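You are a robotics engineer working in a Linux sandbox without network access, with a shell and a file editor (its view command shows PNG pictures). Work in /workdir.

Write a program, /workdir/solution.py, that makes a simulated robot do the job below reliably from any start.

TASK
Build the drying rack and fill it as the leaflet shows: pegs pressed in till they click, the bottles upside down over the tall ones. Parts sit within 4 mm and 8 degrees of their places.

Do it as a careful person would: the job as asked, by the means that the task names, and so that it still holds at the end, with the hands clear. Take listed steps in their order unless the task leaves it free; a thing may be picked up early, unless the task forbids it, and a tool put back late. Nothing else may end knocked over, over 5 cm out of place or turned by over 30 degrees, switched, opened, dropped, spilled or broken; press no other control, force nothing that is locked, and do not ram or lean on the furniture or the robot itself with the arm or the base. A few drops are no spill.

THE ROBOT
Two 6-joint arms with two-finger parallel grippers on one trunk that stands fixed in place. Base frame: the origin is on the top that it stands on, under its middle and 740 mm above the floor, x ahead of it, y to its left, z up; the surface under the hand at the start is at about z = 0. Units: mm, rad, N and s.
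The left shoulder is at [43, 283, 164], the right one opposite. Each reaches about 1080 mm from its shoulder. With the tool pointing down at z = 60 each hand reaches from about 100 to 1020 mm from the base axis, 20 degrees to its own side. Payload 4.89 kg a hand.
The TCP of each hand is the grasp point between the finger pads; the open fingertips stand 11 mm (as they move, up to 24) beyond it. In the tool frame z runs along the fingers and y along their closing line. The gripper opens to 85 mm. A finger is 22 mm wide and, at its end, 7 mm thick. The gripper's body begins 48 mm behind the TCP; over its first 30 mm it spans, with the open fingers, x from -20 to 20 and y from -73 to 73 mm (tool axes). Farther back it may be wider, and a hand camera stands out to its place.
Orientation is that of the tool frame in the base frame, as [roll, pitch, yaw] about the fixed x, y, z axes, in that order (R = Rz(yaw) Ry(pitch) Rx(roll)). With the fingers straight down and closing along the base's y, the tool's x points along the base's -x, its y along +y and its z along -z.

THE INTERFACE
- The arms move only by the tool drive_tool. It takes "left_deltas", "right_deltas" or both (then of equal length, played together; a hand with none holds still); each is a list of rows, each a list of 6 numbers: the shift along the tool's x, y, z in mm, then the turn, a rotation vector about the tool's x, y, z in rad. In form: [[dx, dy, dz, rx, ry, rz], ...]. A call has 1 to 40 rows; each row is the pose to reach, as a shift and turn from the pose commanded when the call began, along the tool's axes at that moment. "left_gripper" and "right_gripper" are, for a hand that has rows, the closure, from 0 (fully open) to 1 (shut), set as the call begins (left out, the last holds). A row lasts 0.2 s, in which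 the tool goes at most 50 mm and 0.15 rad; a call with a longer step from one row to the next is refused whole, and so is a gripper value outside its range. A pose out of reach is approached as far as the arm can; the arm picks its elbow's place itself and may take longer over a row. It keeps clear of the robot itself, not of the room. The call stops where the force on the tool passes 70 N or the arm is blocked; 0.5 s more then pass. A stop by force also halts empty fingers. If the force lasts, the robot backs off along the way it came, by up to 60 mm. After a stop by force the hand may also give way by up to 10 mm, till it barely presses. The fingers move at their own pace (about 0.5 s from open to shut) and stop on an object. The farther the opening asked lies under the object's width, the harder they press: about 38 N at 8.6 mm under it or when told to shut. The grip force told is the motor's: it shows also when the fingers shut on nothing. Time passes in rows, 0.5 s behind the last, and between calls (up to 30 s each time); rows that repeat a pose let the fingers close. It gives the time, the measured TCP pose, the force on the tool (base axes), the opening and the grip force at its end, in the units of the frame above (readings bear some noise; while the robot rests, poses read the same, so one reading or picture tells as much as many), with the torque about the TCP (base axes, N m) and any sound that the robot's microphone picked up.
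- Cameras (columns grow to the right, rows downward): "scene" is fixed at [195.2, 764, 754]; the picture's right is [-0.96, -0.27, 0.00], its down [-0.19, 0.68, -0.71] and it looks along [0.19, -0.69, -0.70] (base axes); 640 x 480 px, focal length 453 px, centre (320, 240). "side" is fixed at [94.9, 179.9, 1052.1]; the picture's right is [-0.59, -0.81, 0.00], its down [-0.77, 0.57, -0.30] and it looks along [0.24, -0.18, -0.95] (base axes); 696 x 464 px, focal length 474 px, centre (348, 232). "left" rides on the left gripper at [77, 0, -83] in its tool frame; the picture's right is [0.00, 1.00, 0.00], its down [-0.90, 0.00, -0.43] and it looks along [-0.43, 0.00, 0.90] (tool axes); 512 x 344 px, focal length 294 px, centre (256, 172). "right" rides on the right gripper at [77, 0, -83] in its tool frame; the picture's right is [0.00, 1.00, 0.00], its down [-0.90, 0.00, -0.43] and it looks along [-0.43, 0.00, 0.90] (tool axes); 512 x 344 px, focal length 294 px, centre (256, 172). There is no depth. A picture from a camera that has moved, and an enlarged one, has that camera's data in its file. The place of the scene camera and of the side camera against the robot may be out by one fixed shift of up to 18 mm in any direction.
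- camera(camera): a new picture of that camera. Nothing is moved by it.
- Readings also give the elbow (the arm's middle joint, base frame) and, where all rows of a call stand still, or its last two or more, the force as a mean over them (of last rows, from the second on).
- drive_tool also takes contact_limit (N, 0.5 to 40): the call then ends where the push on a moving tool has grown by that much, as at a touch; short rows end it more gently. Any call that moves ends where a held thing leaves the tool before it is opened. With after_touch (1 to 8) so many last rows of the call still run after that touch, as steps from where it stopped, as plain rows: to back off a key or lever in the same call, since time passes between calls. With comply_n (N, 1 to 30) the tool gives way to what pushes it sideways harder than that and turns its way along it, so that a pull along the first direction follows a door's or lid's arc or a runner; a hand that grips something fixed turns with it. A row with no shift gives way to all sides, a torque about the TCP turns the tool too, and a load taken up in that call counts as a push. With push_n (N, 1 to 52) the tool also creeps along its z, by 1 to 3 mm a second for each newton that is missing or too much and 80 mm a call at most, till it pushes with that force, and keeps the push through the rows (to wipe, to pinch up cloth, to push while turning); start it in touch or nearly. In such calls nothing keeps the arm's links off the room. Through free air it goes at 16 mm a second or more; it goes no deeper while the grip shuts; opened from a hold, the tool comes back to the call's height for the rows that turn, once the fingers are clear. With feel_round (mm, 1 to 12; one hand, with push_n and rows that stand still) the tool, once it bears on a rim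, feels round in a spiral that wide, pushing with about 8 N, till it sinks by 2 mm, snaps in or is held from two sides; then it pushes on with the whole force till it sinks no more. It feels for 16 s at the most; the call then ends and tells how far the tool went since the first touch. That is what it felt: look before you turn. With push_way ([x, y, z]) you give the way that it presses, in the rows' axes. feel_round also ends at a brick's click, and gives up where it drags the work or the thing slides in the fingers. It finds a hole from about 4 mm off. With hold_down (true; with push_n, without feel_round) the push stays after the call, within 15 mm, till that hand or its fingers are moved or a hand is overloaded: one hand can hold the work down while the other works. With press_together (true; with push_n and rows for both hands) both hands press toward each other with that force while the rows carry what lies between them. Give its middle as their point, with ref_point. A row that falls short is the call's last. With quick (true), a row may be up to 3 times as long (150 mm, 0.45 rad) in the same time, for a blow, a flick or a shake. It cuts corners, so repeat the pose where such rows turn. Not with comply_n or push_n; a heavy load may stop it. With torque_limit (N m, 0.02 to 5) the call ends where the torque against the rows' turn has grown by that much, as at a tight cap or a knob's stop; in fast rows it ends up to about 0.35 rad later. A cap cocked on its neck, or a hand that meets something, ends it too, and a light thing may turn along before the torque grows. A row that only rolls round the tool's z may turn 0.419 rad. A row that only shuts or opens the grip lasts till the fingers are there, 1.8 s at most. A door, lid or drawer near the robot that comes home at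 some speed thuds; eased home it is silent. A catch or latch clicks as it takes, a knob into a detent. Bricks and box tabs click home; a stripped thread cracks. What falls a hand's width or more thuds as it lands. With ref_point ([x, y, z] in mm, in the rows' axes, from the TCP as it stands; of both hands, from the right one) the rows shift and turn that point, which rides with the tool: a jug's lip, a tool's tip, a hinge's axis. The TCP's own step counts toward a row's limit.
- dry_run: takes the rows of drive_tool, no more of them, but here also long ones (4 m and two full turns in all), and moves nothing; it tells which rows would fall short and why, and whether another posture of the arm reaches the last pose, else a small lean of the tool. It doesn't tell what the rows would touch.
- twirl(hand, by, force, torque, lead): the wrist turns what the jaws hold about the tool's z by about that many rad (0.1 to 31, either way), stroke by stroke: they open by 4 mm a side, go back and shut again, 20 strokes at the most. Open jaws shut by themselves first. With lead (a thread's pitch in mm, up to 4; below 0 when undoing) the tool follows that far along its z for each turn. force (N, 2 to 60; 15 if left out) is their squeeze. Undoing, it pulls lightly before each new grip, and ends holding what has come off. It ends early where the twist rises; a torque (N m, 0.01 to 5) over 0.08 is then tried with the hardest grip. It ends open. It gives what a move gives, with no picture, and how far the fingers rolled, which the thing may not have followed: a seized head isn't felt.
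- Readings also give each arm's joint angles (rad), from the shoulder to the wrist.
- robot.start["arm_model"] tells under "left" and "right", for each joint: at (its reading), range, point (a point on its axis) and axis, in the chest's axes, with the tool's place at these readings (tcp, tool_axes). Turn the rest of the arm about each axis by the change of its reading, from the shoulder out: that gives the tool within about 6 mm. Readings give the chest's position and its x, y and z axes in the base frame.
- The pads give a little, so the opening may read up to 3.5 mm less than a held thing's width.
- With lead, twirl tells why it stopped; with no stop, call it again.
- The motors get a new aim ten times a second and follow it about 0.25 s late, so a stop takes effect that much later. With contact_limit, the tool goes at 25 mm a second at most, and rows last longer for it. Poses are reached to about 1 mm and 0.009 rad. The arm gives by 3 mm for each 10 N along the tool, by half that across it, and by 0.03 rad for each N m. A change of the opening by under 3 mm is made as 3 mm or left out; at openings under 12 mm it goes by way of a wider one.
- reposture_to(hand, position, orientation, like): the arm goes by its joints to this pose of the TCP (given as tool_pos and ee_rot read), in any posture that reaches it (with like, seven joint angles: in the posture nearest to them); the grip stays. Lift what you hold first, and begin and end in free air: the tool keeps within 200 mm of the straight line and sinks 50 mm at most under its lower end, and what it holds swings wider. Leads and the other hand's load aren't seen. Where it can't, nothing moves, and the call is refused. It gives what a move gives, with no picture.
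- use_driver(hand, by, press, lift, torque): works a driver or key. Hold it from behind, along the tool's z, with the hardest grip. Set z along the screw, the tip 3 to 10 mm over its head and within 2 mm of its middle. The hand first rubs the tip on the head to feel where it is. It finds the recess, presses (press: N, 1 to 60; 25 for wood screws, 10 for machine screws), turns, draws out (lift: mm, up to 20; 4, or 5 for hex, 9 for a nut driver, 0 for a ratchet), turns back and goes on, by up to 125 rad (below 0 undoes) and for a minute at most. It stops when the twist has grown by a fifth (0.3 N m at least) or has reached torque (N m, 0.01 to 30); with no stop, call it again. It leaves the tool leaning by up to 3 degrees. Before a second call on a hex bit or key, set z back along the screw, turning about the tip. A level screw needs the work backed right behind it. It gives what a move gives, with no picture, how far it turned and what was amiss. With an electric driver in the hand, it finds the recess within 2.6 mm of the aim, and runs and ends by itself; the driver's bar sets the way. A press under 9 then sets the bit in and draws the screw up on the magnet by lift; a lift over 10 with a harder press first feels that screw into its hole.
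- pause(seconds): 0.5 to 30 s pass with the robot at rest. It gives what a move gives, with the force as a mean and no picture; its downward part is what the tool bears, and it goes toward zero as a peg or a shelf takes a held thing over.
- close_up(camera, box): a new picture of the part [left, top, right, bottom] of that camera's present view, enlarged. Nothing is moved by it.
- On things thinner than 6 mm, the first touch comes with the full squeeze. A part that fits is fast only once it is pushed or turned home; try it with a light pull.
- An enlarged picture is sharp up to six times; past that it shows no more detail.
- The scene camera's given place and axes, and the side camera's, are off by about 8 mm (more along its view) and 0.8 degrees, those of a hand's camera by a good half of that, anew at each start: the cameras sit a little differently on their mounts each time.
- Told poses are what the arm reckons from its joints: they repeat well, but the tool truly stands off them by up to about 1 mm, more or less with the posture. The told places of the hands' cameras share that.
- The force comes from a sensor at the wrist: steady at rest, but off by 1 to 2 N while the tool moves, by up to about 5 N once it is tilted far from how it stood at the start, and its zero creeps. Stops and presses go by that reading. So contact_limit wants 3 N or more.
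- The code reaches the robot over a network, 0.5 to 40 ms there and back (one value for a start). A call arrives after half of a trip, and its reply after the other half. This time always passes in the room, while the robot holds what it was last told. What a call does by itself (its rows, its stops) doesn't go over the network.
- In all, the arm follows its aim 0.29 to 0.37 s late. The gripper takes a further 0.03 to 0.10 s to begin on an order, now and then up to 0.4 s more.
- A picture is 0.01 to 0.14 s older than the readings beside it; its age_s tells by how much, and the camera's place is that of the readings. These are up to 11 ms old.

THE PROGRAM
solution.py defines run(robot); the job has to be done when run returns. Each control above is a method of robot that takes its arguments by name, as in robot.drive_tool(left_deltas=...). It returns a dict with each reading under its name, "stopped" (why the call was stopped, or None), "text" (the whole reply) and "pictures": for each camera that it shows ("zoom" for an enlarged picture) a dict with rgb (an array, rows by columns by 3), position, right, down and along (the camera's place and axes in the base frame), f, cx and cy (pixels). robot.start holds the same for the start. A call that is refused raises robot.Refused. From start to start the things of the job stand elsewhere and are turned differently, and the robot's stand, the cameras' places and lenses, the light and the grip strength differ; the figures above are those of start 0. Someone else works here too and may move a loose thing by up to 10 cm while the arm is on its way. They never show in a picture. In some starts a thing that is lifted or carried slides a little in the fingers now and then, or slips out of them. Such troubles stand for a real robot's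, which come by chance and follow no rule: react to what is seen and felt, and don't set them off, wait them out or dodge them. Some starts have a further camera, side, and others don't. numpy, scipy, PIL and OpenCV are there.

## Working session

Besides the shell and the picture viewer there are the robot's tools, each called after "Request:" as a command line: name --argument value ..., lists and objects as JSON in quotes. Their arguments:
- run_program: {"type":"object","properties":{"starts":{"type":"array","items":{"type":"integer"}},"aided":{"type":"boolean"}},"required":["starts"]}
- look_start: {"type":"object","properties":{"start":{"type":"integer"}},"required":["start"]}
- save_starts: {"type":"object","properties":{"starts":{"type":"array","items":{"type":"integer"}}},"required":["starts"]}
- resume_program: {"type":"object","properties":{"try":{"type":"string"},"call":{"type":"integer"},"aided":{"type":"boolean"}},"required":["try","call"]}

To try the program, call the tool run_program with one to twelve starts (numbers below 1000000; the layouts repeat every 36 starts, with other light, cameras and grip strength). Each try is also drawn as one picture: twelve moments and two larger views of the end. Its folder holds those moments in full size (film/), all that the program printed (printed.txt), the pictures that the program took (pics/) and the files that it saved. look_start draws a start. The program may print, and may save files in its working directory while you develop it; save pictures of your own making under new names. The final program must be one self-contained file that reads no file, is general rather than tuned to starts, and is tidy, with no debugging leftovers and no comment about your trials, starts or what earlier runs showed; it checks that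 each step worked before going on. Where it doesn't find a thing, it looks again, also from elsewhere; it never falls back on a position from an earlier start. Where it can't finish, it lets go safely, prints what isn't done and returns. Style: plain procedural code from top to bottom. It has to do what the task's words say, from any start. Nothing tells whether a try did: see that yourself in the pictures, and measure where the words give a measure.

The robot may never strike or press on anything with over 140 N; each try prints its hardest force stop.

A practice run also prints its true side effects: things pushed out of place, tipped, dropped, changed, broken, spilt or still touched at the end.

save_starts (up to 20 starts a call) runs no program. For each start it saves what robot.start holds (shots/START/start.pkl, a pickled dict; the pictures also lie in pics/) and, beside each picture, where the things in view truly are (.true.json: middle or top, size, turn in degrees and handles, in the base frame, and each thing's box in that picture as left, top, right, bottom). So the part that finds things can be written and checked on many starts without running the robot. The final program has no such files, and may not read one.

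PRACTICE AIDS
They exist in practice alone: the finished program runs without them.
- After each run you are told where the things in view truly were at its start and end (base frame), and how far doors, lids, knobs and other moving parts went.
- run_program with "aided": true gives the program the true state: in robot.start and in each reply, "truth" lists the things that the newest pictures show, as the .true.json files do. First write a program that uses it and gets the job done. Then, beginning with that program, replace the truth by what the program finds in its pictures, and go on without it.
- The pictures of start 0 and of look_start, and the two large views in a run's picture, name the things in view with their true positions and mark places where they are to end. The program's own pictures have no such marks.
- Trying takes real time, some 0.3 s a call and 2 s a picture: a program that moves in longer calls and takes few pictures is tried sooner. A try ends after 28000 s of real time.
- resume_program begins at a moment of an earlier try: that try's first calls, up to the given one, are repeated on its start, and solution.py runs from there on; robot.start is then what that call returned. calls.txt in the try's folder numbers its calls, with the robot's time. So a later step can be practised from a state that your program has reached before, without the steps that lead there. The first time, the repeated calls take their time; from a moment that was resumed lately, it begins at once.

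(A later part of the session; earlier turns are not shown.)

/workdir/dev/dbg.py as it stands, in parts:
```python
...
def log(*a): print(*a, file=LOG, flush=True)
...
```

```bash
cd /workdir; cat > lg.sh <<'E'
#!/bin/bash
# lg.sh run from to
grep -v "^look_round" runs/$1*/log.txt | sed 's/  */ /g; s/\[ /[/g; s/ \]/]/g; s/stopped in row [0-9]* ([a-z]* hand): //' | cut -c1-200 | grep -n "" | sed -n "$2,$3p"
E
chmod +x lg.sh; ./lg.sh 017 1 9999 | grep '!!\|checkpoint' | cut -c1-110 | head -70; ./lg.sh 017 10 62
```

```text
11:!! yellow peg: there is no free way for the left arm #374
37:!! yellow peg: the yellow peg does not sit as it should #419
69:!! yellow peg: the yellow peg does not sit as it should #482
95:!! yellow peg: no yellow peg was found that can be taken #602
121:!! yellow peg: no yellow peg was found that can be taken #722
147:!! yellow peg: no yellow peg was found that can be taken #842
173:!! yellow peg: no yellow peg was found that can be taken #962
199:!! yellow peg: no yellow peg was found that can be taken #1082
225:!! yellow peg: no yellow peg was found that can be taken #1202
251:!! yellow peg: no yellow peg was found that can be taken #1322
277:!! yellow peg: no yellow peg was found that can be taken #1442
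303:!! yellow peg: no yellow peg was found that can be taken #1562
329:!! yellow peg: no yellow peg was found that can be taken #1682
330:checkpoint 5 call 1682 time 1465.7
356:!! yellow peg: no yellow peg was found that can be taken #1802
382:!! yellow peg: no yellow peg was found that can be taken #1922
408:!! yellow peg: no yellow peg was found that can be taken #2042
434:!! yellow peg: no yellow peg was found that can be taken #2162
460:!! yellow peg: no yellow peg was found that can be taken #2282
486:!! yellow peg: no yellow peg was found that can be taken #2402
512:!! yellow peg: no yellow peg was found that can be taken #2522
538:!! yellow peg: no yellow peg was found that can be taken #2642
564:!! yellow peg: no yellow peg was found that can be taken #2762
590:!! yellow peg: no yellow peg was found that can be taken #2882
616:!! yellow peg: no yellow peg was found that can be taken #3002
642:!! yellow peg: no yellow peg was found that can be taken #3122
668:!! yellow peg: no yellow peg was found that can be taken #3242
694:!! yellow peg: no yellow peg was found that can be taken #3362
720:!! yellow peg: no yellow peg was found that can be taken #3482
746:!! yellow peg: no yellow peg was found that can be taken #3602
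747:checkpoint 6 call 3602 time 2772.2
756:!! holder: the holder lies otherwise than it seemed #3613
767:!! holder: there is no free way for the right arm #3631
802:!! holder: the holder was not clearly seen in the left hand #3638
837:!! holder: the holder was not clearly seen in the left hand #3646
872:!! holder: the holder was not clearly seen in the left hand #3654
916:!! holder: the holder does not sit as it should #3685
922:!! holder: the holder is no longer where it was #3693
990:!! holder: the holder is no longer where it was #3981
1063:!! holder: the holder is no longer where it was #4294
1107:!! holder: the holder is no longer where it was #4477
1195:!! holder: the holder is no longer where it was #4851
1253:!! holder: the holder is no longer where it was #5104
1261:!! holder: the holder is no longer where it was #5122
1285:!! holder: the holder is no longer where it was #5215
1309:!! holder: the holder is no longer where it was #5308
1310:checkpoint 7 call 5308 time 4091.8
1327:checkpoint 8 call 5340 time 4139.3
1342:!! collar: the collar does not go into its place #5372
1346:!! collar: the collar has slid in the right hand #5376
1351:!! collar: the collar does not go into its place #5390
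1355:!! collar: the collar has slid in the right hand #5394
1373:!! collar: the collar does not go into its place #5431
1379:!! collar: the collar does not go into its place #5442
1385:!! collar: the collar does not go into its place #5458
1391:!! collar: the collar does not go into its place #5474
1397:!! collar: the collar does not go into its place #5486
1403:!! collar: the collar does not go into its place #5498
1409:!! collar: the collar does not go into its place #5514
1415:!! collar: the collar does not go into its place #5526
1421:!! collar: the collar does not go into its place #5539
1422:checkpoint 9 call 5539 time 4434.8
1435:!! seal: the seal has slipped out of the right hand #5560
1451:!! seal: the seal has slipped out of the right hand #5593
1483:!! seal: it is not clear how the seal lies in the right hand #5630
1496:!! seal: the fingers have missed the seal #5652
1508:!! seal: the fingers have missed the seal #5675
1520:!! seal: the fingers have missed the seal #5698
1530:!! seal: the seal has slipped out of the right hand #5715
1542:!! seal: the fingers have missed the seal #5737
10: fit check_grip yellow peg v[3] [175.4 269.87 117.37] d[0.98 -0.34 -0.85] 1.9deg m0.78 s0.20 
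11:!! yellow peg: there is no free way for the left arm #374
12:hand_over ['right'] #374 t469
13: fit find_in_hand yellow peg v[4, 5] [437.89 -159.99 339.85] d[0.36 1.34 -1.73] 3.0deg m0.70 s0.49 
14: fit find_in_hand yellow peg v[4, 5] [437.89 -160. 339.86] d[0.37 1.33 -1.72] 3.0deg m0.71 s0.49 
15: close left True err [0.53 -0.51 -0.69] gap 12.5 grip 32.5 F [-1.6, 1.6, 1.0]
16: fit check_grip yellow peg v[6] [438.2 -159.86 340.09] d[0.35 0.44 -0.1] 1.2deg m0.67 s0.41 
17:put ['left', (-42, -27)] #387 t494
18: fit check_grip yellow peg v[7] [278.25 -47.16 164.32] d[0.89 0.03 0.51] 1.0deg m0.71 s0.37 
19: fit refit_deck deck v[8] [321.36 -19.05 23.64] d[0.58 1.73 0.] 0.0deg m0.74 s0.82 
20: #395 left {'contact_limit': 5.0} pos [278.7 -45.3 85.3] F [-0.6 0. 0.6] gap 12.5 grip 32.8 | touch
21: #396 left {'push_n': 22} pos [281. -46.8 82.1] F [-0.2 0.7 20.8] gap 12.5 grip 32.3 | 
22: #397 left {'push_n': 30} pos [281.6 -47.1 76.4] F [1.8 0.7 26.7] gap 12.8 grip 32.3 | 
23: #398 left {'push_n': 38} pos [280.7 -46.6 58.6] F [0.2 0.3 27.1] gap 13.1 grip 33.2 | 
24: #399 left {'push_n': 45} pos [281.1 -46.7 55.6] F [-2.6 3.6 45.1] gap 13.1 grip 32.5 | 
25: #400 left {'push_n': 52} pos [281.3 -47.2 55.6] F [-4. 5.3 53.] gap 13.1 grip 32.8 | 
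26: #401 left {'push_n': 3} pos [279.2 -45.3 56.1] F [0.4 -1.3 3.7] gap 13.1 grip 33.1 | 
27: let go at [279.65 -45.62 25.21] tilt 0.1 lean 0 F [0.4, -1.3, 3.7]
28:press_on_top ['left'] #404 t519
29: #411 left {'contact_limit': 5.0} pos [279.4 -46.3 99.5] F [-0.4 0. 1.9] gap 0.0 grip 23.2 | touch
30: #412 left {'push_n': 22} pos [280.4 -47.1 98.6] F [0.8 0.3 20.] gap 0.0 grip 23.4 | 
31: #413 left {'push_n': 30} pos [280.9 -47.2 98.3] F [-0.1 -0.3 29.3] gap 0.0 grip 23.3 | 
32: #414 left {'push_n': 38} pos [281.5 -48.1 98.2] F [0.8 0.8 36.3] gap 0.0 grip 23.1 | 
33: #415 left {'push_n': 45} pos [281.6 -48.3 98.1] F [-0.3 0. 43.8] gap 0.0 grip 23.0 | 
34: #416 left {'push_n': 52} pos [281.6 -48.5 98.] F [-1.4 1.4 51.2] gap 0.0 grip 22.8 | 
35: #417 left {'push_n': 3} pos [279.3 -46.2 99.4] F [-1.1 -0.2 1.7] gap 0.0 grip 23.3 | 
36: fit is_seated yellow peg v[9] [278.66 -44.88 47.63] d[-0.42 0.73 -0.] 0.0deg m0.37 s1.00 
37:!! yellow peg: the yellow peg does not sit as it should #419
38:take ['yellow peg', (-42, -27)] #419 t544
39: plan yellow peg [277.47 355.85 13.34] z[0.86 0.5 -0.05] m0.76: left hand over lean 15 pitch 78 grip [-11.74 0. 17.7] open 21.0
40: scan v10 left {'yellow peg': 1, 'holder': 1, 'collar': 2, 'seal': 2, 'bottle': 3, 'brush': 1}
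41: plan yellow peg [277.54 355.75 12.71] z[0.86 0.5 -0.02] m0.85: right hand over lean 1 pitch 90 grip [-6. 0. 19.19] open 21.0
42: scan v11 right {'yellow peg': 1, 'holder': 1, 'collar': 2, 'seal': 2, 'bottle': 3, 'brush': 1}
43: plan yellow peg [277.75 355.2 13.04] z[0.86 0.51 -0.03] m0.84: right hand over lean 1 pitch 90 grip [-6. 0. 19.19] open 21.0
44: fit take yellow peg v[12] [277.68 355.21 13.09] d[-0.07 0.01 0.04] 0.3deg m0.87 s1.00 
45: fit take yellow peg v[11, 12] [277.89 355.31 12.57] d[0.14 0.11 -0.47] 0.4deg m0.88 s1.00 
46: fit take yellow peg v[13] [277.62 355.21 12.85] d[-0.27 -0.09 0.28] 0.3deg m0.87 s1.00 
47: fit take yellow peg v[11, 12, 13] [277.84 355.32 12.51] d[-0.05 0.01 -0.06] 0.3deg m0.87 s1.00 
48: close right True err [-0.29 -0.23 -0.7] gap 12.8 grip 32.6 F [-0.3, -0.1, 1.5]
49: fit check_grip yellow peg v[14] [278.8 355.67 126.7] d[0.2 -0.24 -0.21] 0.5deg m0.74 s0.41 
50:hand_over ['right'] #443 t586
51: fit find_in_hand yellow peg v[15, 16] [280.21 -118.89 404.86] d[0.22 0.37 0.06] 0.5deg m0.74 s0.41 
52: close left True err [-0.13 0.29 0.2] gap 12.5 grip 33.0 F [-2.0, 0.5, 1.7]
53: fit check_grip yellow peg v[17] [280.1 -118.44 404.81] d[-0.05 0.25 0.19] 0.7deg m0.70 s0.47 
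54:put ['left', (-42, -27)] #455 t608
55: fit check_grip yellow peg v[18] [279.48 -45.16 164.23] d[0.52 0.17 0.12] 0.8deg m0.63 s0.43 
56: fit refit_deck deck v[19] [319.59 -18.1 23.63] d[-1.77 0.95 -0.] 0.0deg m0.75 s0.78 
57: #465 left {'contact_limit': 5.0} pos [277.7 -44.6 91.] F [-1.4 0.7 1.4] gap 12.5 grip 33.1 | touch
58: #466 left {'push_n': 10, 'feel_round': 4} pos [275.9 -43.3 80.8] F [-1.1 -0.2 1.9] gap 12.5 grip 32.9 | the left tool went since the first touch: [-1.5, 1.8, -9.6] / it sank and bears again, or is he
59: #467 left {'push_n': 3} pos [275.9 -43.2 80.8] F [-1. -0.1 1.6] gap 12.5 grip 32.3 | 
60: #468 left {'push_n': 22} pos [275.9 -43.4 80.7] F [-4.3 4.2 21.7] gap 12.5 grip 32.9 | 
61: #469 left {'push_n': 30} pos [277.1 -44.4 80.4] F [-3.4 3.4 30.9] gap 12.5 grip 32.5 | 
62: #470 left {'push_n': 38} pos [278.5 -45.9 79.4] F [0.6 -0.5 38.8] gap 12.5 grip 32.4 | 
```

```bash
cd /workdir && ls && wc -l dev/*.py && cat build.sh lg.sh
```

```text
__pycache__
build.sh
dev
lg.sh
m.png
m2.png
montage.py
pics
runs
shots
solution.py
start0
truth.py
    47 dev/ba1.py
    34 dev/ba2.py
    27 dev/col1.py
    69 dev/dbg.py
    20 dev/e1.py
    40 dev/e2.py
    37 dev/e3.py
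    37 dev/e4.py
    39 dev/e5.py
    43 dev/e6.py
    12 dev/e7.py
     8 dev/e8.py
   122 dev/kin0.py
    38 dev/off.py
   454 dev/p1_geometry.py
    93 dev/p2_motion.py
   243 dev/p3_vision.py
   202 dev/p4_finding.py
   247 dev/p5_planning.py
   420 dev/p6_handling.py
    14 dev/pix.py
    16 dev/rect.py
     6 dev/show.py
    16 dev/t1.py
    26 dev/t2.py
    32 dev/t3.py
    23 dev/t4.py
    34 dev/t5.py
    29 dev/t6.py
     6 dev/t7.py
    32 dev/t8.py
    18 dev/vs.py
  2484 total
#!/bin/bash
# build.sh [extra files] -> solution.py
cd /workdir; cat dev/p[0-9]_*.py $(for f in "$@"; do echo dev/$f.py; done) > solution.py; python3 -m py_compile solution.py && wc -l solution.py
#!/bin/bash
# lg.sh run from to
grep -v "^look_round" runs/$1*/log.txt | sed 's/  */ /g; s/\[ /[/g; s/ \]/]/g; s/stopped in row [0-9]* ([a-z]* hand): //' | cut -c1-200 | grep -n "" | sed -n "$2,$3p"
```

```bash
cd /workdir && cat dev/p1_geometry.py dev/p2_motion.py
```

```text
"""Build the drying rack as the leaflet shows and fill it.

The hand cameras are calibrated on the sockets of the deck. Every part is then found by its colour and
outline, gripped, passed to the other hand if it has to be turned over, put in, and looked at again.
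Lengths are in mm; poses are 4 x 4 matrices in the base frame.
"""
import functools
import itertools

import cv2
import numpy as np
from scipy.optimize import least_squares
from scipy.spatial.transform import Rotation

X, Y, Z = np.eye(3)
HANDS = ("left", "right")
OTHER = {"left": "right", "right": "left"}

# Parts as (height, radius) outlines about the axis that points up in the finished rack.
OUTLINES = {
    "green peg": [(0, 2.7), (1, 3.6), (8, 3.6), (8, 6.1), (80, 6.1), (86, 3.5)],
    "yellow peg": [(0, 2.7), (1, 3.6), (8, 3.6), (8, 6.5), (42, 6.4), (48, 3.6)],
    "holder": [(0, 16.5), (62, 16.5)],
    "collar": [(0, 19.7), (18, 19.7), (18, 16.2), (0, 16.2), (0, 19.7)],
    "seal": [(0, 19.7), (6, 19.7), (6, 14.3), (0, 14.3), (0, 19.7)],
    "bottle": [(0, 16.0), (14, 16.0), (18, 19.6), (24, 22.0), (109, 22.0), (112, 19.5)],
    "brush": [(0, 8.0), (85, 8.0), (85, 10.7), (124, 10.9), (128, 2.0)],
}
LENGTH = {kind: max(h for h, _ in outline) for kind, outline in OUTLINES.items()}
RADIUS = {kind: max(r for _, r in outline) for kind, outline in OUTLINES.items()}
RINGS = ("collar", "seal")
BRISTLES = 84.0
MOUTHS = {"bottle": (-1, 12.5), "holder": (1, 14.5)}
SOCKET = [(0, 7.75), (7.8, 7.75)]

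# For each kind of part: the width that the fingers meet, how far under it they are sent, the heights between
# which they may bear, how much of that they must cover, and how far the part is lowered straight into place.
WIDTH = {"deck": 8.4, "green peg": 12.2, "yellow peg": 13.0, "holder": 33.0, "collar": 39.4, "seal": 39.4,
         "bottle": 44.0, "brush": 21.5}
SQUEEZE = {"deck": 9, "green peg": 13, "yellow peg": 13, "holder": 7, "collar": 7, "seal": 4, "bottle": 7, "brush": 7}
SHANK = {"green peg": (9, 80), "yellow peg": (8, 42), "holder": (0, 62), "collar": (0, 18), "seal": (0, 6),
         "bottle": (24, 109), "brush": (86, 124)}
LEAST_BITE = {"green peg": 8, "yellow peg": 6, "holder": 12, "collar": 8, "seal": 3.5, "bottle": 12, "brush": 15}
LEAD_IN = {"deck": 30, "green peg": 25, "yellow peg": 25, "holder": 25, "collar": 62, "seal": 62, "bottle": 100,
           "brush": 75}

# How high above its place a part may come to a touch, and the parts that fit too closely to go in by sight alone.
SEATED = {"deck": 2.0, "green peg": 6.9, "yellow peg": 6.9, "holder": 3.0, "collar": 3.5, "seal": 3.5, "bottle": 4.0,
          "brush": 5.0}
TIGHT = ("deck", "green peg", "yellow peg", "holder")

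# The deck, from the middle of its upper face, with x toward the green row.
DECK_HALF = (71.5, 111.5)
DECK_THICKNESS = 5.6
DECK_LEVEL = 23.6
SOCKET_HEIGHT = 7.8
YELLOW_SOCKETS = [(-42, 81), (-42, 27), (-42, -27), (-42, -81)]
GREEN_SOCKETS = [(40, 84), (40, 26), (40, -32)]
HOLDER_SEAT = (40, -85)
TAB = ((-6, 2.4), (-22, 22), (0, 30.4))
STEPS = ([("green peg", seat) for seat in GREEN_SOCKETS] + [("yellow peg", seat) for seat in YELLOW_SOCKETS]
         + [("holder", HOLDER_SEAT)] + [("collar", seat) for seat in YELLOW_SOCKETS[:2]]
         + [("seal", seat) for seat in YELLOW_SOCKETS[2:]] + [("bottle", seat) for seat in GREEN_SOCKETS]
         + [("brush", HOLDER_SEAT)])

# The tray, and the board that it is fixed on, from the middle of the tray at table level.
TRAY_HALF = (75.6, 115.5)
TRAY_RIM = 26.0
BOARD = ((-124, 183), (-405, 400), (0, 6))
STANDS = ([(-95, 195 + 55 * i, 10.7, 16) for i in range(4)] + [(-90, -170 - 55 * i, 10.7, 16) for i in range(3)]
          + [(62, -335, 13.5, 22)])
RAILS = [((-27, 17), (y - 12, y + 12), (6, 14)) for y in (-180, -255)]
CHOCKS = [((-83, 83), (-42, 42), (6, 16)), ((-42, 42), (-123, 123), (6, 16))]
FURNITURE = [((410, 900), (-2000, 2000), (-100, 2000)), ((363, 900), (345, 2000), (305, 2000)),
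             ((85, 900), (-2000, -620), (490, 2000)), ((85, 900), (-2000, 2000), (880, 2000))]
UNEXPLORED = [((480, 900), (-400, 450), (0, 290)), ((680, 900), (-2000, 2000), (0, 2000)),
              ((350, 900), (-2000, -490), (490, 2000)), ((630, 900), (225, 2000), (305, 2000))]
SEARCH_SPOTS = [(330, 130), (300, 440), (130, 260), (330, -180), (380, -480), (130, -260), (520, -330), (500, 420),
                (130, 0), (200, -650), (200, 650)]
LEAFLET_MIDDLE, LEAFLET_FACING = (282, 0, 138), (-268, 0, 145)
ABOVE_THINGS = 135.0
BLOCKS = {"deck": (DECK_HALF, -2.5, 0), "tray": (TRAY_HALF, 6, TRAY_RIM), "leaflet": ((152, 210), -2, 0)}

# A colour lies within bounds on redness, yellowness and lightness: each row, ending in a constant, is above 0.
COLOURS = {
    "yellow": [(-18, 7, 0, -1.5), (0, 7, 0, -3.0), (15, 0, 0, 0.6)],
    "green": [(-12, 0, 0, -0.5), (3, 7, 0, -0.7)],
    "teal": [(-15, 0, 0, -1.7), (-3, -7, 0, 0.7)],
    "orange": [(15, -4.8, 0, -0.9), (-3, 9, 0, -3.3)],
    "pink": [(10, -4, 0, -0.9), (3, -9, 0, 3.3)],
    "blue": [(-8, -10, 0, 0.5), (25, -5, 0, 1.2), (0, 0, 5, -1.8)],
    "black": [(0, 0, -5, 2.8), (0, -7, -4, 3.9), (15, 0, 0, 1.0)],
    "white": [(0, -12, 0, 1.6), (0, 0, 4, -3.0), (20, 0, 0, 1.0)],
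}
COLOUR = {"green peg": "green", "yellow peg": "yellow", "holder": "teal", "collar": "black", "seal": "orange",
          "bottle": "blue", "brush": "pink", "deck": "white", "tray": "teal", "leaflet": "white"}
WOOD = np.array([1.3, 1.0, 0.66])
PICTURE = np.array([512.0, 344.0])
ROUND = np.array([(np.cos(a), np.sin(a), 0) for a in np.arange(24) * np.pi / 12])

# The right arm; the left one is its mirror image.
SHOULDER = np.array([60.0, -420.0, 164.0])
UPPER_ARM, FOREARM, SIDE_STEP, WRIST, TOOL = 425.0, 392.0, 134.0, 100.0, 242.0
JOINT_LOW = np.array([-2.9, -1.6, 0.25, -1.08, 0.3, -2.98])
JOINT_HIGH = np.array([2.9, 1.9, 2.8, 4.7, 2.8, 2.98])
JOINT_LEVERS = np.array([750.0, 750.0, 550.0, 330.0, 280.0, 110.0])
LIMB_RADII = np.array([60.0, 61.0, 52.0, 59.0, 42.0, 42.0, 42.0, 41.0])
LIMB_BERTHS = np.array([0.0, 0.0, 15.0, 22.0, 22.0, 22.0, 22.0, 22.0])
FULL_GAP = 85.0
FAR = 130.0
PARKED = [np.array([pan, -0.35, 1.85, 1.5, 1.57, 0.0]) for pan in (-0.35, -1.3, -2.5)]

job = {}


class Trouble(Exception):
    """A step has not worked out; it may be tried again."""


# ---------------------------------------------------------------- poses

def unit(v):
    return np.asarray(v, float) / np.linalg.norm(v, axis=-1, keepdims=True)


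def frame(place, z=Z, x=X):
    """The pose at a place with this z axis, its x axis as near to x as can be."""
    z = unit(z)
    y = np.cross(z, x)
    y = unit(y if np.linalg.norm(y) > 1e-6 else np.cross(z, np.roll(x, 1)))
    pose = np.eye(4)
    pose[:3] = np.column_stack([np.cross(y, z), y, z, place])
    return pose


def turn(vector, place=(0, 0, 0)):
    """The pose of a rotation vector and a place; also of many at once."""
    rotation = Rotation.from_rotvec(vector).as_matrix()
    pose = np.zeros(rotation.shape[:-2] + (4, 4))
    pose[..., :3, :3], pose[..., :3, 3], pose[..., 3, 3] = rotation, place, 1
    return pose


def shifted(pose, by):
    pose = np.array(pose)
    pose[..., :3, 3] += by
    return pose


def apply(pose, points):
    return np.asarray(points, float) @ np.swapaxes(pose[..., :3, :3], -1, -2) + pose[..., None, :3, 3]


def steps(start, ends):
    """The shifts and rotation vectors from one pose to others, along its own axes."""
    relative = np.linalg.inv(start) @ ends
    return relative[..., :3, 3], Rotation.from_matrix(relative[..., :3, :3]).as_rotvec()


def angle(a, b):
    return np.degrees(np.arccos(np.clip(np.dot(unit(a), unit(b)), -1, 1)))


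def straight(start, end, step=45.0):
    """Poses on the straight way to the end pose."""
    shift, rotation = steps(start, end)
    count = int(max(np.linalg.norm(shift) / step, np.linalg.norm(rotation) / 0.14)) + 1
    shares = np.linspace(0, 1, count + 1)[1:, None]
    return start @ turn(shares * rotation, shares * shift)


# ---------------------------------------------------------------- kinematics

def mirror(hand):
    return np.array([1.0, -1.0 if hand == "left" else 1.0, 1.0, 1.0])


def forward(hand, joints):
    """The tool pose, and the two ends of each limb from the base to the gripper."""
    q = [np.asarray(joints, float)[..., i, None] for i in range(6)]
    out, side = np.cos(q[0]) * X + np.sin(q[0]) * Y, np.cos(q[0]) * Y - np.sin(q[0]) * X
    shoulder = SHOULDER + 0 * out
    elbow = shoulder + UPPER_ARM * (np.sin(q[1]) * out + np.cos(q[1]) * Z)
    wrist = elbow + FOREARM * (np.sin(q[1] + q[2]) * out + np.cos(q[1] + q[2]) * Z)
    pitch = q[1] + q[2] - q[3]
    link = np.cos(pitch) * out - np.sin(pitch) * Z
    z = np.cos(q[4]) * side - np.sin(q[4]) * (np.cos(pitch) * Z + np.sin(pitch) * out)
    x = -np.cos(q[5]) * link - np.sin(q[5]) * np.cross(z, link)
    knee = wrist + SIDE_STEP * side
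    hub = knee + WRIST * link
    pose = np.zeros(z.shape[:-1] + (4, 4))
    pose[..., :3, :], pose[..., 3, 3] = np.stack([x, np.cross(z, x), z, hub + TOOL * z], -1), 1
    limbs = [(shoulder - 160 * Z, shoulder + 8 * Z), (shoulder, shoulder + 150 * side),
             (shoulder + 138 * side, elbow + 138 * side), (elbow + 150 * side, elbow + 20 * side),
             (elbow + 7 * side, wrist + 7 * side), (wrist - 12 * side, knee), (knee - 18 * link, hub),
             (hub - 18 * z, hub + 110 * z)]
    flip = mirror(hand)
    return pose * np.outer(flip, flip), np.stack([np.stack(ends, -2) for ends in limbs], -3) * flip[:3]


def inverse(hand, pose):
    """The joint angles for a tool pose with the elbow up; not a number where it is out of reach."""
    pose = pose * np.outer(mirror(hand), mirror(hand))
    x, z = pose[..., :3, 0], pose[..., :3, 2]
    hub = pose[..., :3, 3] - TOOL * z - SHOULDER
    with np.errstate(invalid="ignore"):
        pan = np.arctan2(hub[..., 1], hub[..., 0]) - np.arcsin(SIDE_STEP / np.hypot(hub[..., 0], hub[..., 1]))
        out = np.cos(pan)[..., None] * X + np.sin(pan)[..., None] * Y
        pitch = np.arctan2(-(z * out).sum(-1), -z[..., 2])
        link = np.cos(pitch)[..., None] * out - np.sin(pitch)[..., None] * Z
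        wrist = hub - WRIST * link
        ahead, up = (wrist * out).sum(-1), wrist[..., 2]
        elbow = np.arccos((ahead ** 2 + up ** 2 - UPPER_ARM ** 2 - FOREARM ** 2) / (2 * UPPER_ARM * FOREARM))
        lift = np.arctan2(ahead, up) - np.arctan2(FOREARM * np.sin(elbow), UPPER_ARM + FOREARM * np.cos(elbow))
        bend = (lift + elbow - pitch + 1.3) % (2 * np.pi) - 1.3
        swing = np.arccos((z * np.cross(Z, out)).sum(-1))
        roll = np.arctan2(-(x * np.cross(z, link)).sum(-1), -(x * link).sum(-1))
    return np.stack([pan, lift, elbow, bend, swing, roll], -1)


def in_range(joints):
    return ((joints > JOINT_LOW) & (joints < JOINT_HIGH)).all(-1)


def tool(hand):
    rotation = Rotation.from_euler("xyz", job["now"][hand + "_ee_rot"])
    return turn(rotation.as_rotvec(), job["now"][hand + "_tool_pos"])


def posture(hand):
    return np.delete(job["now"][hand + "_joint angles"], 2)


def gap(hand):
    return job["now"][hand + "_finger_gap"]


def fingertip(opening):
    """How far the fingertips stand beyond the TCP at this opening."""
    return np.sqrt(57.5 ** 2 - (opening / 2 - 5.7) ** 2) - 33.3


# ---------------------------------------------------------------- room for the arms

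def box(pose, spans):
    """A solid as one row: middle, axes, half sizes, whether it is round, and the thickness of its skin."""
    spans = np.array(spans, float)
    return np.r_[apply(pose, [spans.mean(1)])[0], pose[:3, :3].T.ravel(), np.diff(spans)[:, 0] / 2, 0, 0]


def cylinder(start, end, radius, skin=0.0):
    start, end = np.asarray(start, float), np.asarray(end, float)
    axes = frame(start, end - start)[:3, :3]
    return np.r_[(start + end) / 2, axes.T.ravel(), radius, radius, np.linalg.norm(end - start) / 2, 1, skin]


CAMERA = frame((77, 0, -83), (-0.4302, 0, 0.9028), Y)
MAST = [cylinder((0, 0, 0), (0, 0, 70), 48), box(np.eye(4), ((-105, 68), (-20, 20), (75, 105))),
        cylinder((0, 0, 97), (-170, 0, 870), 0, 20), cylinder((-170, 0, 800), (-170, 0, 930), 0, 70)]


def distances(points, solids):
    """The signed distance from each point to the nearest of the solids."""
    solids = np.array(solids).reshape(-1, 17)
    low, high = points.reshape(-1, 3).min(0), points.reshape(-1, 3).max(0)
    reach = (np.abs(solids[:, 3:12].reshape(-1, 3, 3)) * solids[:, 12:15, None]).sum(1) + solids[:, 16:] + FAR
    solids = solids[((solids[:, :3] + reach > low) & (solids[:, :3] - reach < high)).all(1)].astype(np.float32)
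    if not len(solids):
        return np.full(points.shape[:-1], FAR)
    points = points.astype(np.float32)
    a, b, c = [np.abs(points @ solids[:, i:i + 3].T - (solids[:, :3] * solids[:, i:i + 3]).sum(1)) for i in (3, 6, 9)]
    is_round = solids[:, 15] > 0
    a = np.where(is_round, np.sqrt(a * a + b * b), a) - solids[:, 12]
    b = np.where(is_round, np.float32(-1e3), b - solids[:, 13])
    c = c - solids[:, 14]
    outside = np.sqrt(np.maximum(a, 0) ** 2 + np.maximum(b, 0) ** 2 + np.maximum(c, 0) ** 2)
    return (outside + np.minimum(np.maximum(np.maximum(a, b), c), 0) - solids[:, 16]).min(-1)


def finger_boxes(opening):
    """The spans of the two pads and of the plates behind them, in the tool frame."""
    half, tip = opening / 2, fingertip(opening)
    return [((-width, width), sorted((side * (half + near), side * (half + far))), (tip - 40, tip - short))
            for side in (1, -1) for width, near, far, short in ((11, 0, 7.5, 0), (7.5, 7.5, 13, 4.5))]


@functools.lru_cache(64)
def hand_balls(opening):
    """Balls (x, y, z, radius) that cover the gripper and its camera, in the tool frame, without the fingers."""
    half, tip, shut = opening / 2, fingertip(opening), 1 - opening / FULL_GAP
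    joint, crank = np.array([half + 24, tip - 52]), np.array([62 - 7 * shut, -87 + 24 * shut])
    knuckle, root = np.array([half + 8, tip - 47]), np.array([13, -77])
    balls = [(80, 0, -98, 22), (52, 0, -115, 10), (-42, 0, -92, 20), (-42, 0, -108, 20), (0, 0, -118, 40)]
    for side in (1, -1):
        balls += [(0, side * 14, -70, 22), (0, side * 28, -85, 20), (0, side * (half + 15), tip - 50, 13)]
        balls += [(x, side * y, z, 9) for x in (-6, 6) for y, z in np.linspace(joint, crank, 4)]
        balls += [(x, side * y, z, 7) for x in (-11, 11) for y, z in np.linspace(knuckle, root, 3, endpoint=False)]
    return np.array(balls, float)


@functools.lru_cache(64)
def finger_points(opening):
    """Points along the edges and faces of the fingers, as balls without a radius."""
    points = []
    for across, thick, along in finger_boxes(opening):
        points += itertools.product(np.linspace(*across, 5), thick, [along[1]], [0])
        points += itertools.product(np.linspace(*across, 3), thick, along[1] - np.array([5, 12, 22, 34]), [0])
    return np.array(points)


def part_balls(thing):
    """Balls that cover a part, in its own frame."""
    if thing["kind"] == "deck":
        return np.array([(x, y, 0, 14) for x in np.linspace(-62, 62, 5) for y in np.linspace(-102, 102, 8)])
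    length, radius = LENGTH[thing["kind"]], RADIUS[thing["kind"]]
    end = max(length / 2 - 0.6 * radius, 0)
    return np.array([(0, 0, z, 1.1 * radius) for z in np.linspace(-end, end, int(length / radius) + 1)])


def part_solids(thing):
    pose = thing["pose"]
    if thing["kind"] == "deck":
        studs = [(x, y, 8.0) for x, y in YELLOW_SOCKETS + GREEN_SOCKETS] + [HOLDER_SEAT + (21.0,)]
        return ([box(pose, [(-h, h) for h in DECK_HALF] + [(-DECK_THICKNESS, 0)]),
                 box(pose, TAB)]
                + [cylinder(*apply(pose, [(x, y, 0), (x, y, SOCKET_HEIGHT)]), r) for x, y, r in studs])
    if thing["kind"] == "tray":
        x, y = TRAY_HALF
        walls = [((-x, x), sorted((s * y, s * (y - 3)))) for s in (1, -1)]
        walls += [(sorted((s * x, s * (x - 3))), (-y, y)) for s in (1, -1)]
        return [box(pose, wall + ((6, TRAY_RIM),)) for wall in walls] + [box(pose, ((-x, x), (-y, y), (6, 12)))]
    if thing["kind"] == "leaflet":
        return [box(pose, [(-h - 3, h + 3) for h in BLOCKS["leaflet"][0]] + [(-130, 2)])]
    half = LENGTH[thing["kind"]] / 2
    return [cylinder(*apply(pose, [(0, 0, -half), (0, 0, half)]), RADIUS[thing["kind"]])]


def room_solids(but=None):
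    """All that stands on the table, and the furniture."""
    return job["fixtures"] + [solid for thing in job["things"] if thing is not but for solid in part_solids(thing)]


def gripper_solids(pose, opening):
    balls = hand_balls(opening)
    solids = [np.r_[middle, np.eye(3).ravel(), 0, 0, 0, 0, radius]
              for middle, radius in zip(apply(pose, balls[:, :3]), balls[:, 3])]
    return solids + [box(pose, spans) for spans in finger_boxes(opening)]


def limb_distances(points, ends):
    """The distance of points to the middle line of a limb, for many postures at once."""
    along = (ends[:, 1] - ends[:, 0])[:, None]
    offset = points - ends[:, :1]
    share = np.clip((offset * along).sum(-1) / (along * along).sum(-1), 0, 1)
    return np.linalg.norm(offset - share[..., None] * along, axis=-1)


def arm_balls(hand, joints, opening, load=None):
    """Balls that cover an arm in many postures: their middles and radii, the limb of each, and the limbs' ends."""
    pose, limbs = forward(hand, np.atleast_2d(joints))
    counts = (0, 3, 9, 3, 10, 4, 4, 4)
    groups = [hand_balls(opening), finger_points(opening)]
    if load is not None:
        balls = part_balls(load)
        groups.append(np.column_stack([apply(load["grip"], balls[:, :3]), balls[:, 3]]))
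    middles = [np.linspace(limbs[:, i, 0], limbs[:, i, 1], count, axis=1) for i, count in enumerate(counts)]
    middles += [apply(pose, balls[:, :3]) for balls in groups]
    radii = np.concatenate([np.repeat(LIMB_RADII, counts)] + [balls[:, 3] for balls in groups])
    limb = np.repeat(np.arange(len(middles)), [m.shape[1] for m in middles])
    return np.concatenate(middles, 1), radii, limb, limbs


def leeway(hand, joints, opening, room, other=None, load=None, travelling=False):
    """By how many mm each posture keeps its safe distances; below zero where it does not.

    The columns are for the room, the arm itself, the two groups of solids of the other arm, and the height.
    A travelling arm keeps wide of everything, and high enough to pass over any part, wherever that may be put.
    """
    points, radii, limb, limbs = arm_balls(hand, joints, opening, load)
    margin = np.where(limb < 8, 10.0, np.where(limb == 8, 4.0, 0.8)) + 8.0 * travelling
    margin[limb < 3] = 3.0
    free = np.full((len(points), 5), 100.0)
    free[:, 0] = (distances(points, room) - radii - margin).min(1)
    for own, first, safe in ((0, 4, 22), (1, 4, 24), (2, 5, 40), (4, 8, 20)):
        far = limb >= first
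        apart = limb_distances(points[:, far], limbs[:, own]) - radii[far] - LIMB_RADII[own] - safe
        free[:, 1] = np.minimum(free[:, 1], apart.min(1))
    if other is not None:
        free[:, 2] = (distances(points, other[0]) - radii - 22).min(1)
        free[:, 3] = (distances(points, other[1]) - radii - np.where(limb < 8, 22, margin)).min(1)
    if travelling:
        free[:, 4] = (points[..., 2] - radii)[:, limb > 3].min(1) - ABOVE_THINGS
    return free


def other_arm(hand, joints=None, opening=None):
    """The solids of the camera mast and the other arm; and, apart from them, of its gripper and its load."""
    other = OTHER[hand]
    pose, limbs = forward(other, posture(other) if joints is None else joints)
    gripper, load = gripper_solids(pose, opening or gap(other)), job["load"][other]
    if load is not None and opening is None:
        gripper += part_solids({"kind": load["kind"], "pose": pose @ load["grip"]})
    return MAST + [cylinder(*ends, 0, radius) for ends, radius in zip(limbs, LIMB_RADII + LIMB_BERTHS)], gripper


def effort(start, joints):
    """About how many seconds it takes from one posture to others."""
    return np.linalg.norm((joints - start) * np.array([2.4, 2.0, 1.6, 1.4, 1.4, 1.3]), axis=-1)


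def way_is_free(start, end, check):
    count = int(np.linalg.norm((end - start) * JOINT_LEVERS) / 18) + 2
    way = np.linspace(start, end, count)[1:]
    return all(check(way[first::4]).all() for first in (2, 0, 1, 3) if len(way) > first)


def find_way(hand, goal, opening):
    """Postures that lead an arm to the goal through free room, by two growing trees where need be; or None."""
    start, room, other = posture(hand), room_solids(), other_arm(hand)

    def free_by(joints):
        return leeway(hand, joints, opening, room, other, job["load"][hand], travelling=True)

    ends = np.array([start, goal])
    slack = np.minimum(free_by(ends), 0) - 1

    def check(joints):
        away = np.linalg.norm((joints - ends[:, None]) * JOINT_LEVERS, axis=-1)[..., None]
        needed = slack[:, None] + np.maximum(away - 60, 0) * np.array([0.1, 0.03, 0.05, 0.1, 0.25])
        return (free_by(joints) >= np.minimum(needed.min(0), 0)).all(1)

    if way_is_free(start, goal, check):
        return [start, goal]
    random = job["random"]
    trees = [[(start, [start])], [(goal, [goal])]]
    for attempt in range(400):
        growing, facing = trees[attempt % 2], trees[1 - attempt % 2]
        aim = start + random.random() * (goal - start) + random.normal(size=6) * min(0.25 + attempt / 150, 1.0)
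        node, way = min(growing, key=lambda entry: effort(entry[0], aim))
        aim = np.clip(node + (aim - node) * min(1, 1.5 / effort(node, aim)), JOINT_LOW, JOINT_HIGH)
        if not (check(aim[None])[0] and way_is_free(node, aim, check)):
            continue
        growing.append((aim, way + [aim]))
        node, rest = min(facing, key=lambda entry: effort(entry[0], aim))
        if way_is_free(aim, node, check):
            way = (way + [aim] + rest[::-1])[::-1 if attempt % 2 else 1]
            short = [0]
            while short[-1] < len(way) - 1:
                short.append(next(i for i in range(len(way) - 1, short[-1], -1)
                                  if i == short[-1] + 1 or way_is_free(way[short[-1]], way[i], check)))
            return [way[i] for i in short]
    return None


# ---------------------------------------------------------------- moving

def drive(hand, poses, opening=None, **options):
    """Play poses as rows; tells why the call stopped, or None."""
    options[hand + "_deltas"] = np.hstack(steps(tool(hand), np.array(poses))).tolist()
    if opening is not None:
        options[hand + "_gripper"] = float(np.clip(1 - opening / FULL_GAP, 0, 1))
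    job["now"] = job["robot"].drive_tool(**options)
    job["clicked"] |= "snap" in job["now"]["text"] or "click" in job["now"]["text"]
    return job["now"]["stopped"]


def play(hand, poses, opening=None, settle=2):
    """Follow poses through free air; tells whether the tool has arrived."""
    poses = np.array(list(poses) + [poses[-1]] * settle)
    first = 0
    while first < len(poses):
        too_far = np.linalg.norm(steps(tool(hand), poses[first:first + 40])[1], axis=1) > 2.9
        count = np.argmax(too_far) if too_far.any() else len(too_far)
        stopped = drive(hand, poses[first:first + count], opening)
        if stopped:
            raise Trouble(f"the {hand} arm was stopped: {stopped}")
        first += count
        shift, rotation = steps(tool(hand), poses[first - 1])
        if np.linalg.norm(shift) > 8 or np.linalg.norm(rotation) > 0.06:
            return False
    return True


def move(hand, poses, opening=None):
    """Go straight from one pose to the next."""
    poses = [tool(hand)] + list(poses)
    if not play(hand, np.concatenate([straight(a, b) for a, b in zip(poses, poses[1:])]), opening):
        raise Trouble(f"the {hand} arm fell short of its goal")


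def align(hand, pose):
    """Move to a pose, and take out what error is left."""
    for _ in range(4):
        shift, rotation = steps(tool(hand), pose)
        if np.linalg.norm(shift) > 0.5 or np.linalg.norm(rotation) > 0.005:
            move(hand, [pose])


def follow(hand, goal, opening=None):
    """Move an arm to a posture along a free way, at the pace that the rows allow; tells whether it got there."""
    way = find_way(hand, goal, max(gap(hand), opening or 0))
    if way is None:
        return False
    way = [inverse(hand, tool(hand))] + way[1:]
    fine = np.concatenate([np.linspace(a, b, int(effort(a, b) * 60) + 2) for a, b in zip(way, way[1:])])
    poses = forward(hand, fine)[0]
    shifts, rotations = steps(poses[:-1], poses[1:])
    pace = np.maximum(np.linalg.norm(shifts, axis=1) / 47, np.linalg.norm(rotations, axis=1) / 0.14)
    rows = np.r_[0, np.cumsum(np.maximum(pace, np.abs(np.diff(fine, axis=0)).max(1) / 0.2))]
    marks = np.linspace(0, rows[-1], int(rows[-1]) + 2)[1:]
    return play(hand, forward(hand, np.column_stack([np.interp(marks, rows, q) for q in fine.T]))[0], opening)


def travel(hand, goal, opening=None, parked=None):
    """Bring an arm to a posture. The other arm is first brought to its own, and parked if it still bars the way."""
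    other = OTHER[hand]
    postures = [posture(other) if parked is None else parked] + (PARKED if job["load"][other] is None else [])
    for parked in postures:
        if is_spared(hand, goal, parked, opening or gap(hand), -3):
            ready = (effort(posture(other), parked) < 0.1
                     or is_spared(other, parked, posture(hand), gap(other), -3) and follow(other, parked)
                     or follow(hand, PARKED[0]) and follow(other, parked))
            if ready and follow(hand, goal, opening):
                return
    raise Trouble(f"there is no free way for the {hand} arm")


def is_spared(hand, joints, parked, opening, least=0):
    """Whether these postures of an arm keep clear of the other arm in its posture."""
    return leeway(hand, joints, opening, [], other_arm(hand, parked), job["load"][hand])[:, 2:4].min() >= least


def aside(hand, joints, opening):
    """A posture of the other arm that leaves room for these postures: its present one or a parked one; or None."""
    postures = [posture(OTHER[hand])] + PARKED
    return next((parked for parked in postures if is_spared(hand, joints, parked, opening)), None)


def set_gap(hand, opening):
    drive(hand, [tool(hand)] * 2, opening)


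def creep(hand, poses, limit=5.0):
    """Move slowly through poses, up to a touch; tells whether there was none."""
    poses = [tool(hand)] + list(poses)
    rows = np.concatenate([straight(a, b, 4.5) for a, b in zip(poses, poses[1:])])
    return not any(drive(hand, rows[first:first + 40], contact_limit=limit) for first in range(0, len(rows), 40))
```

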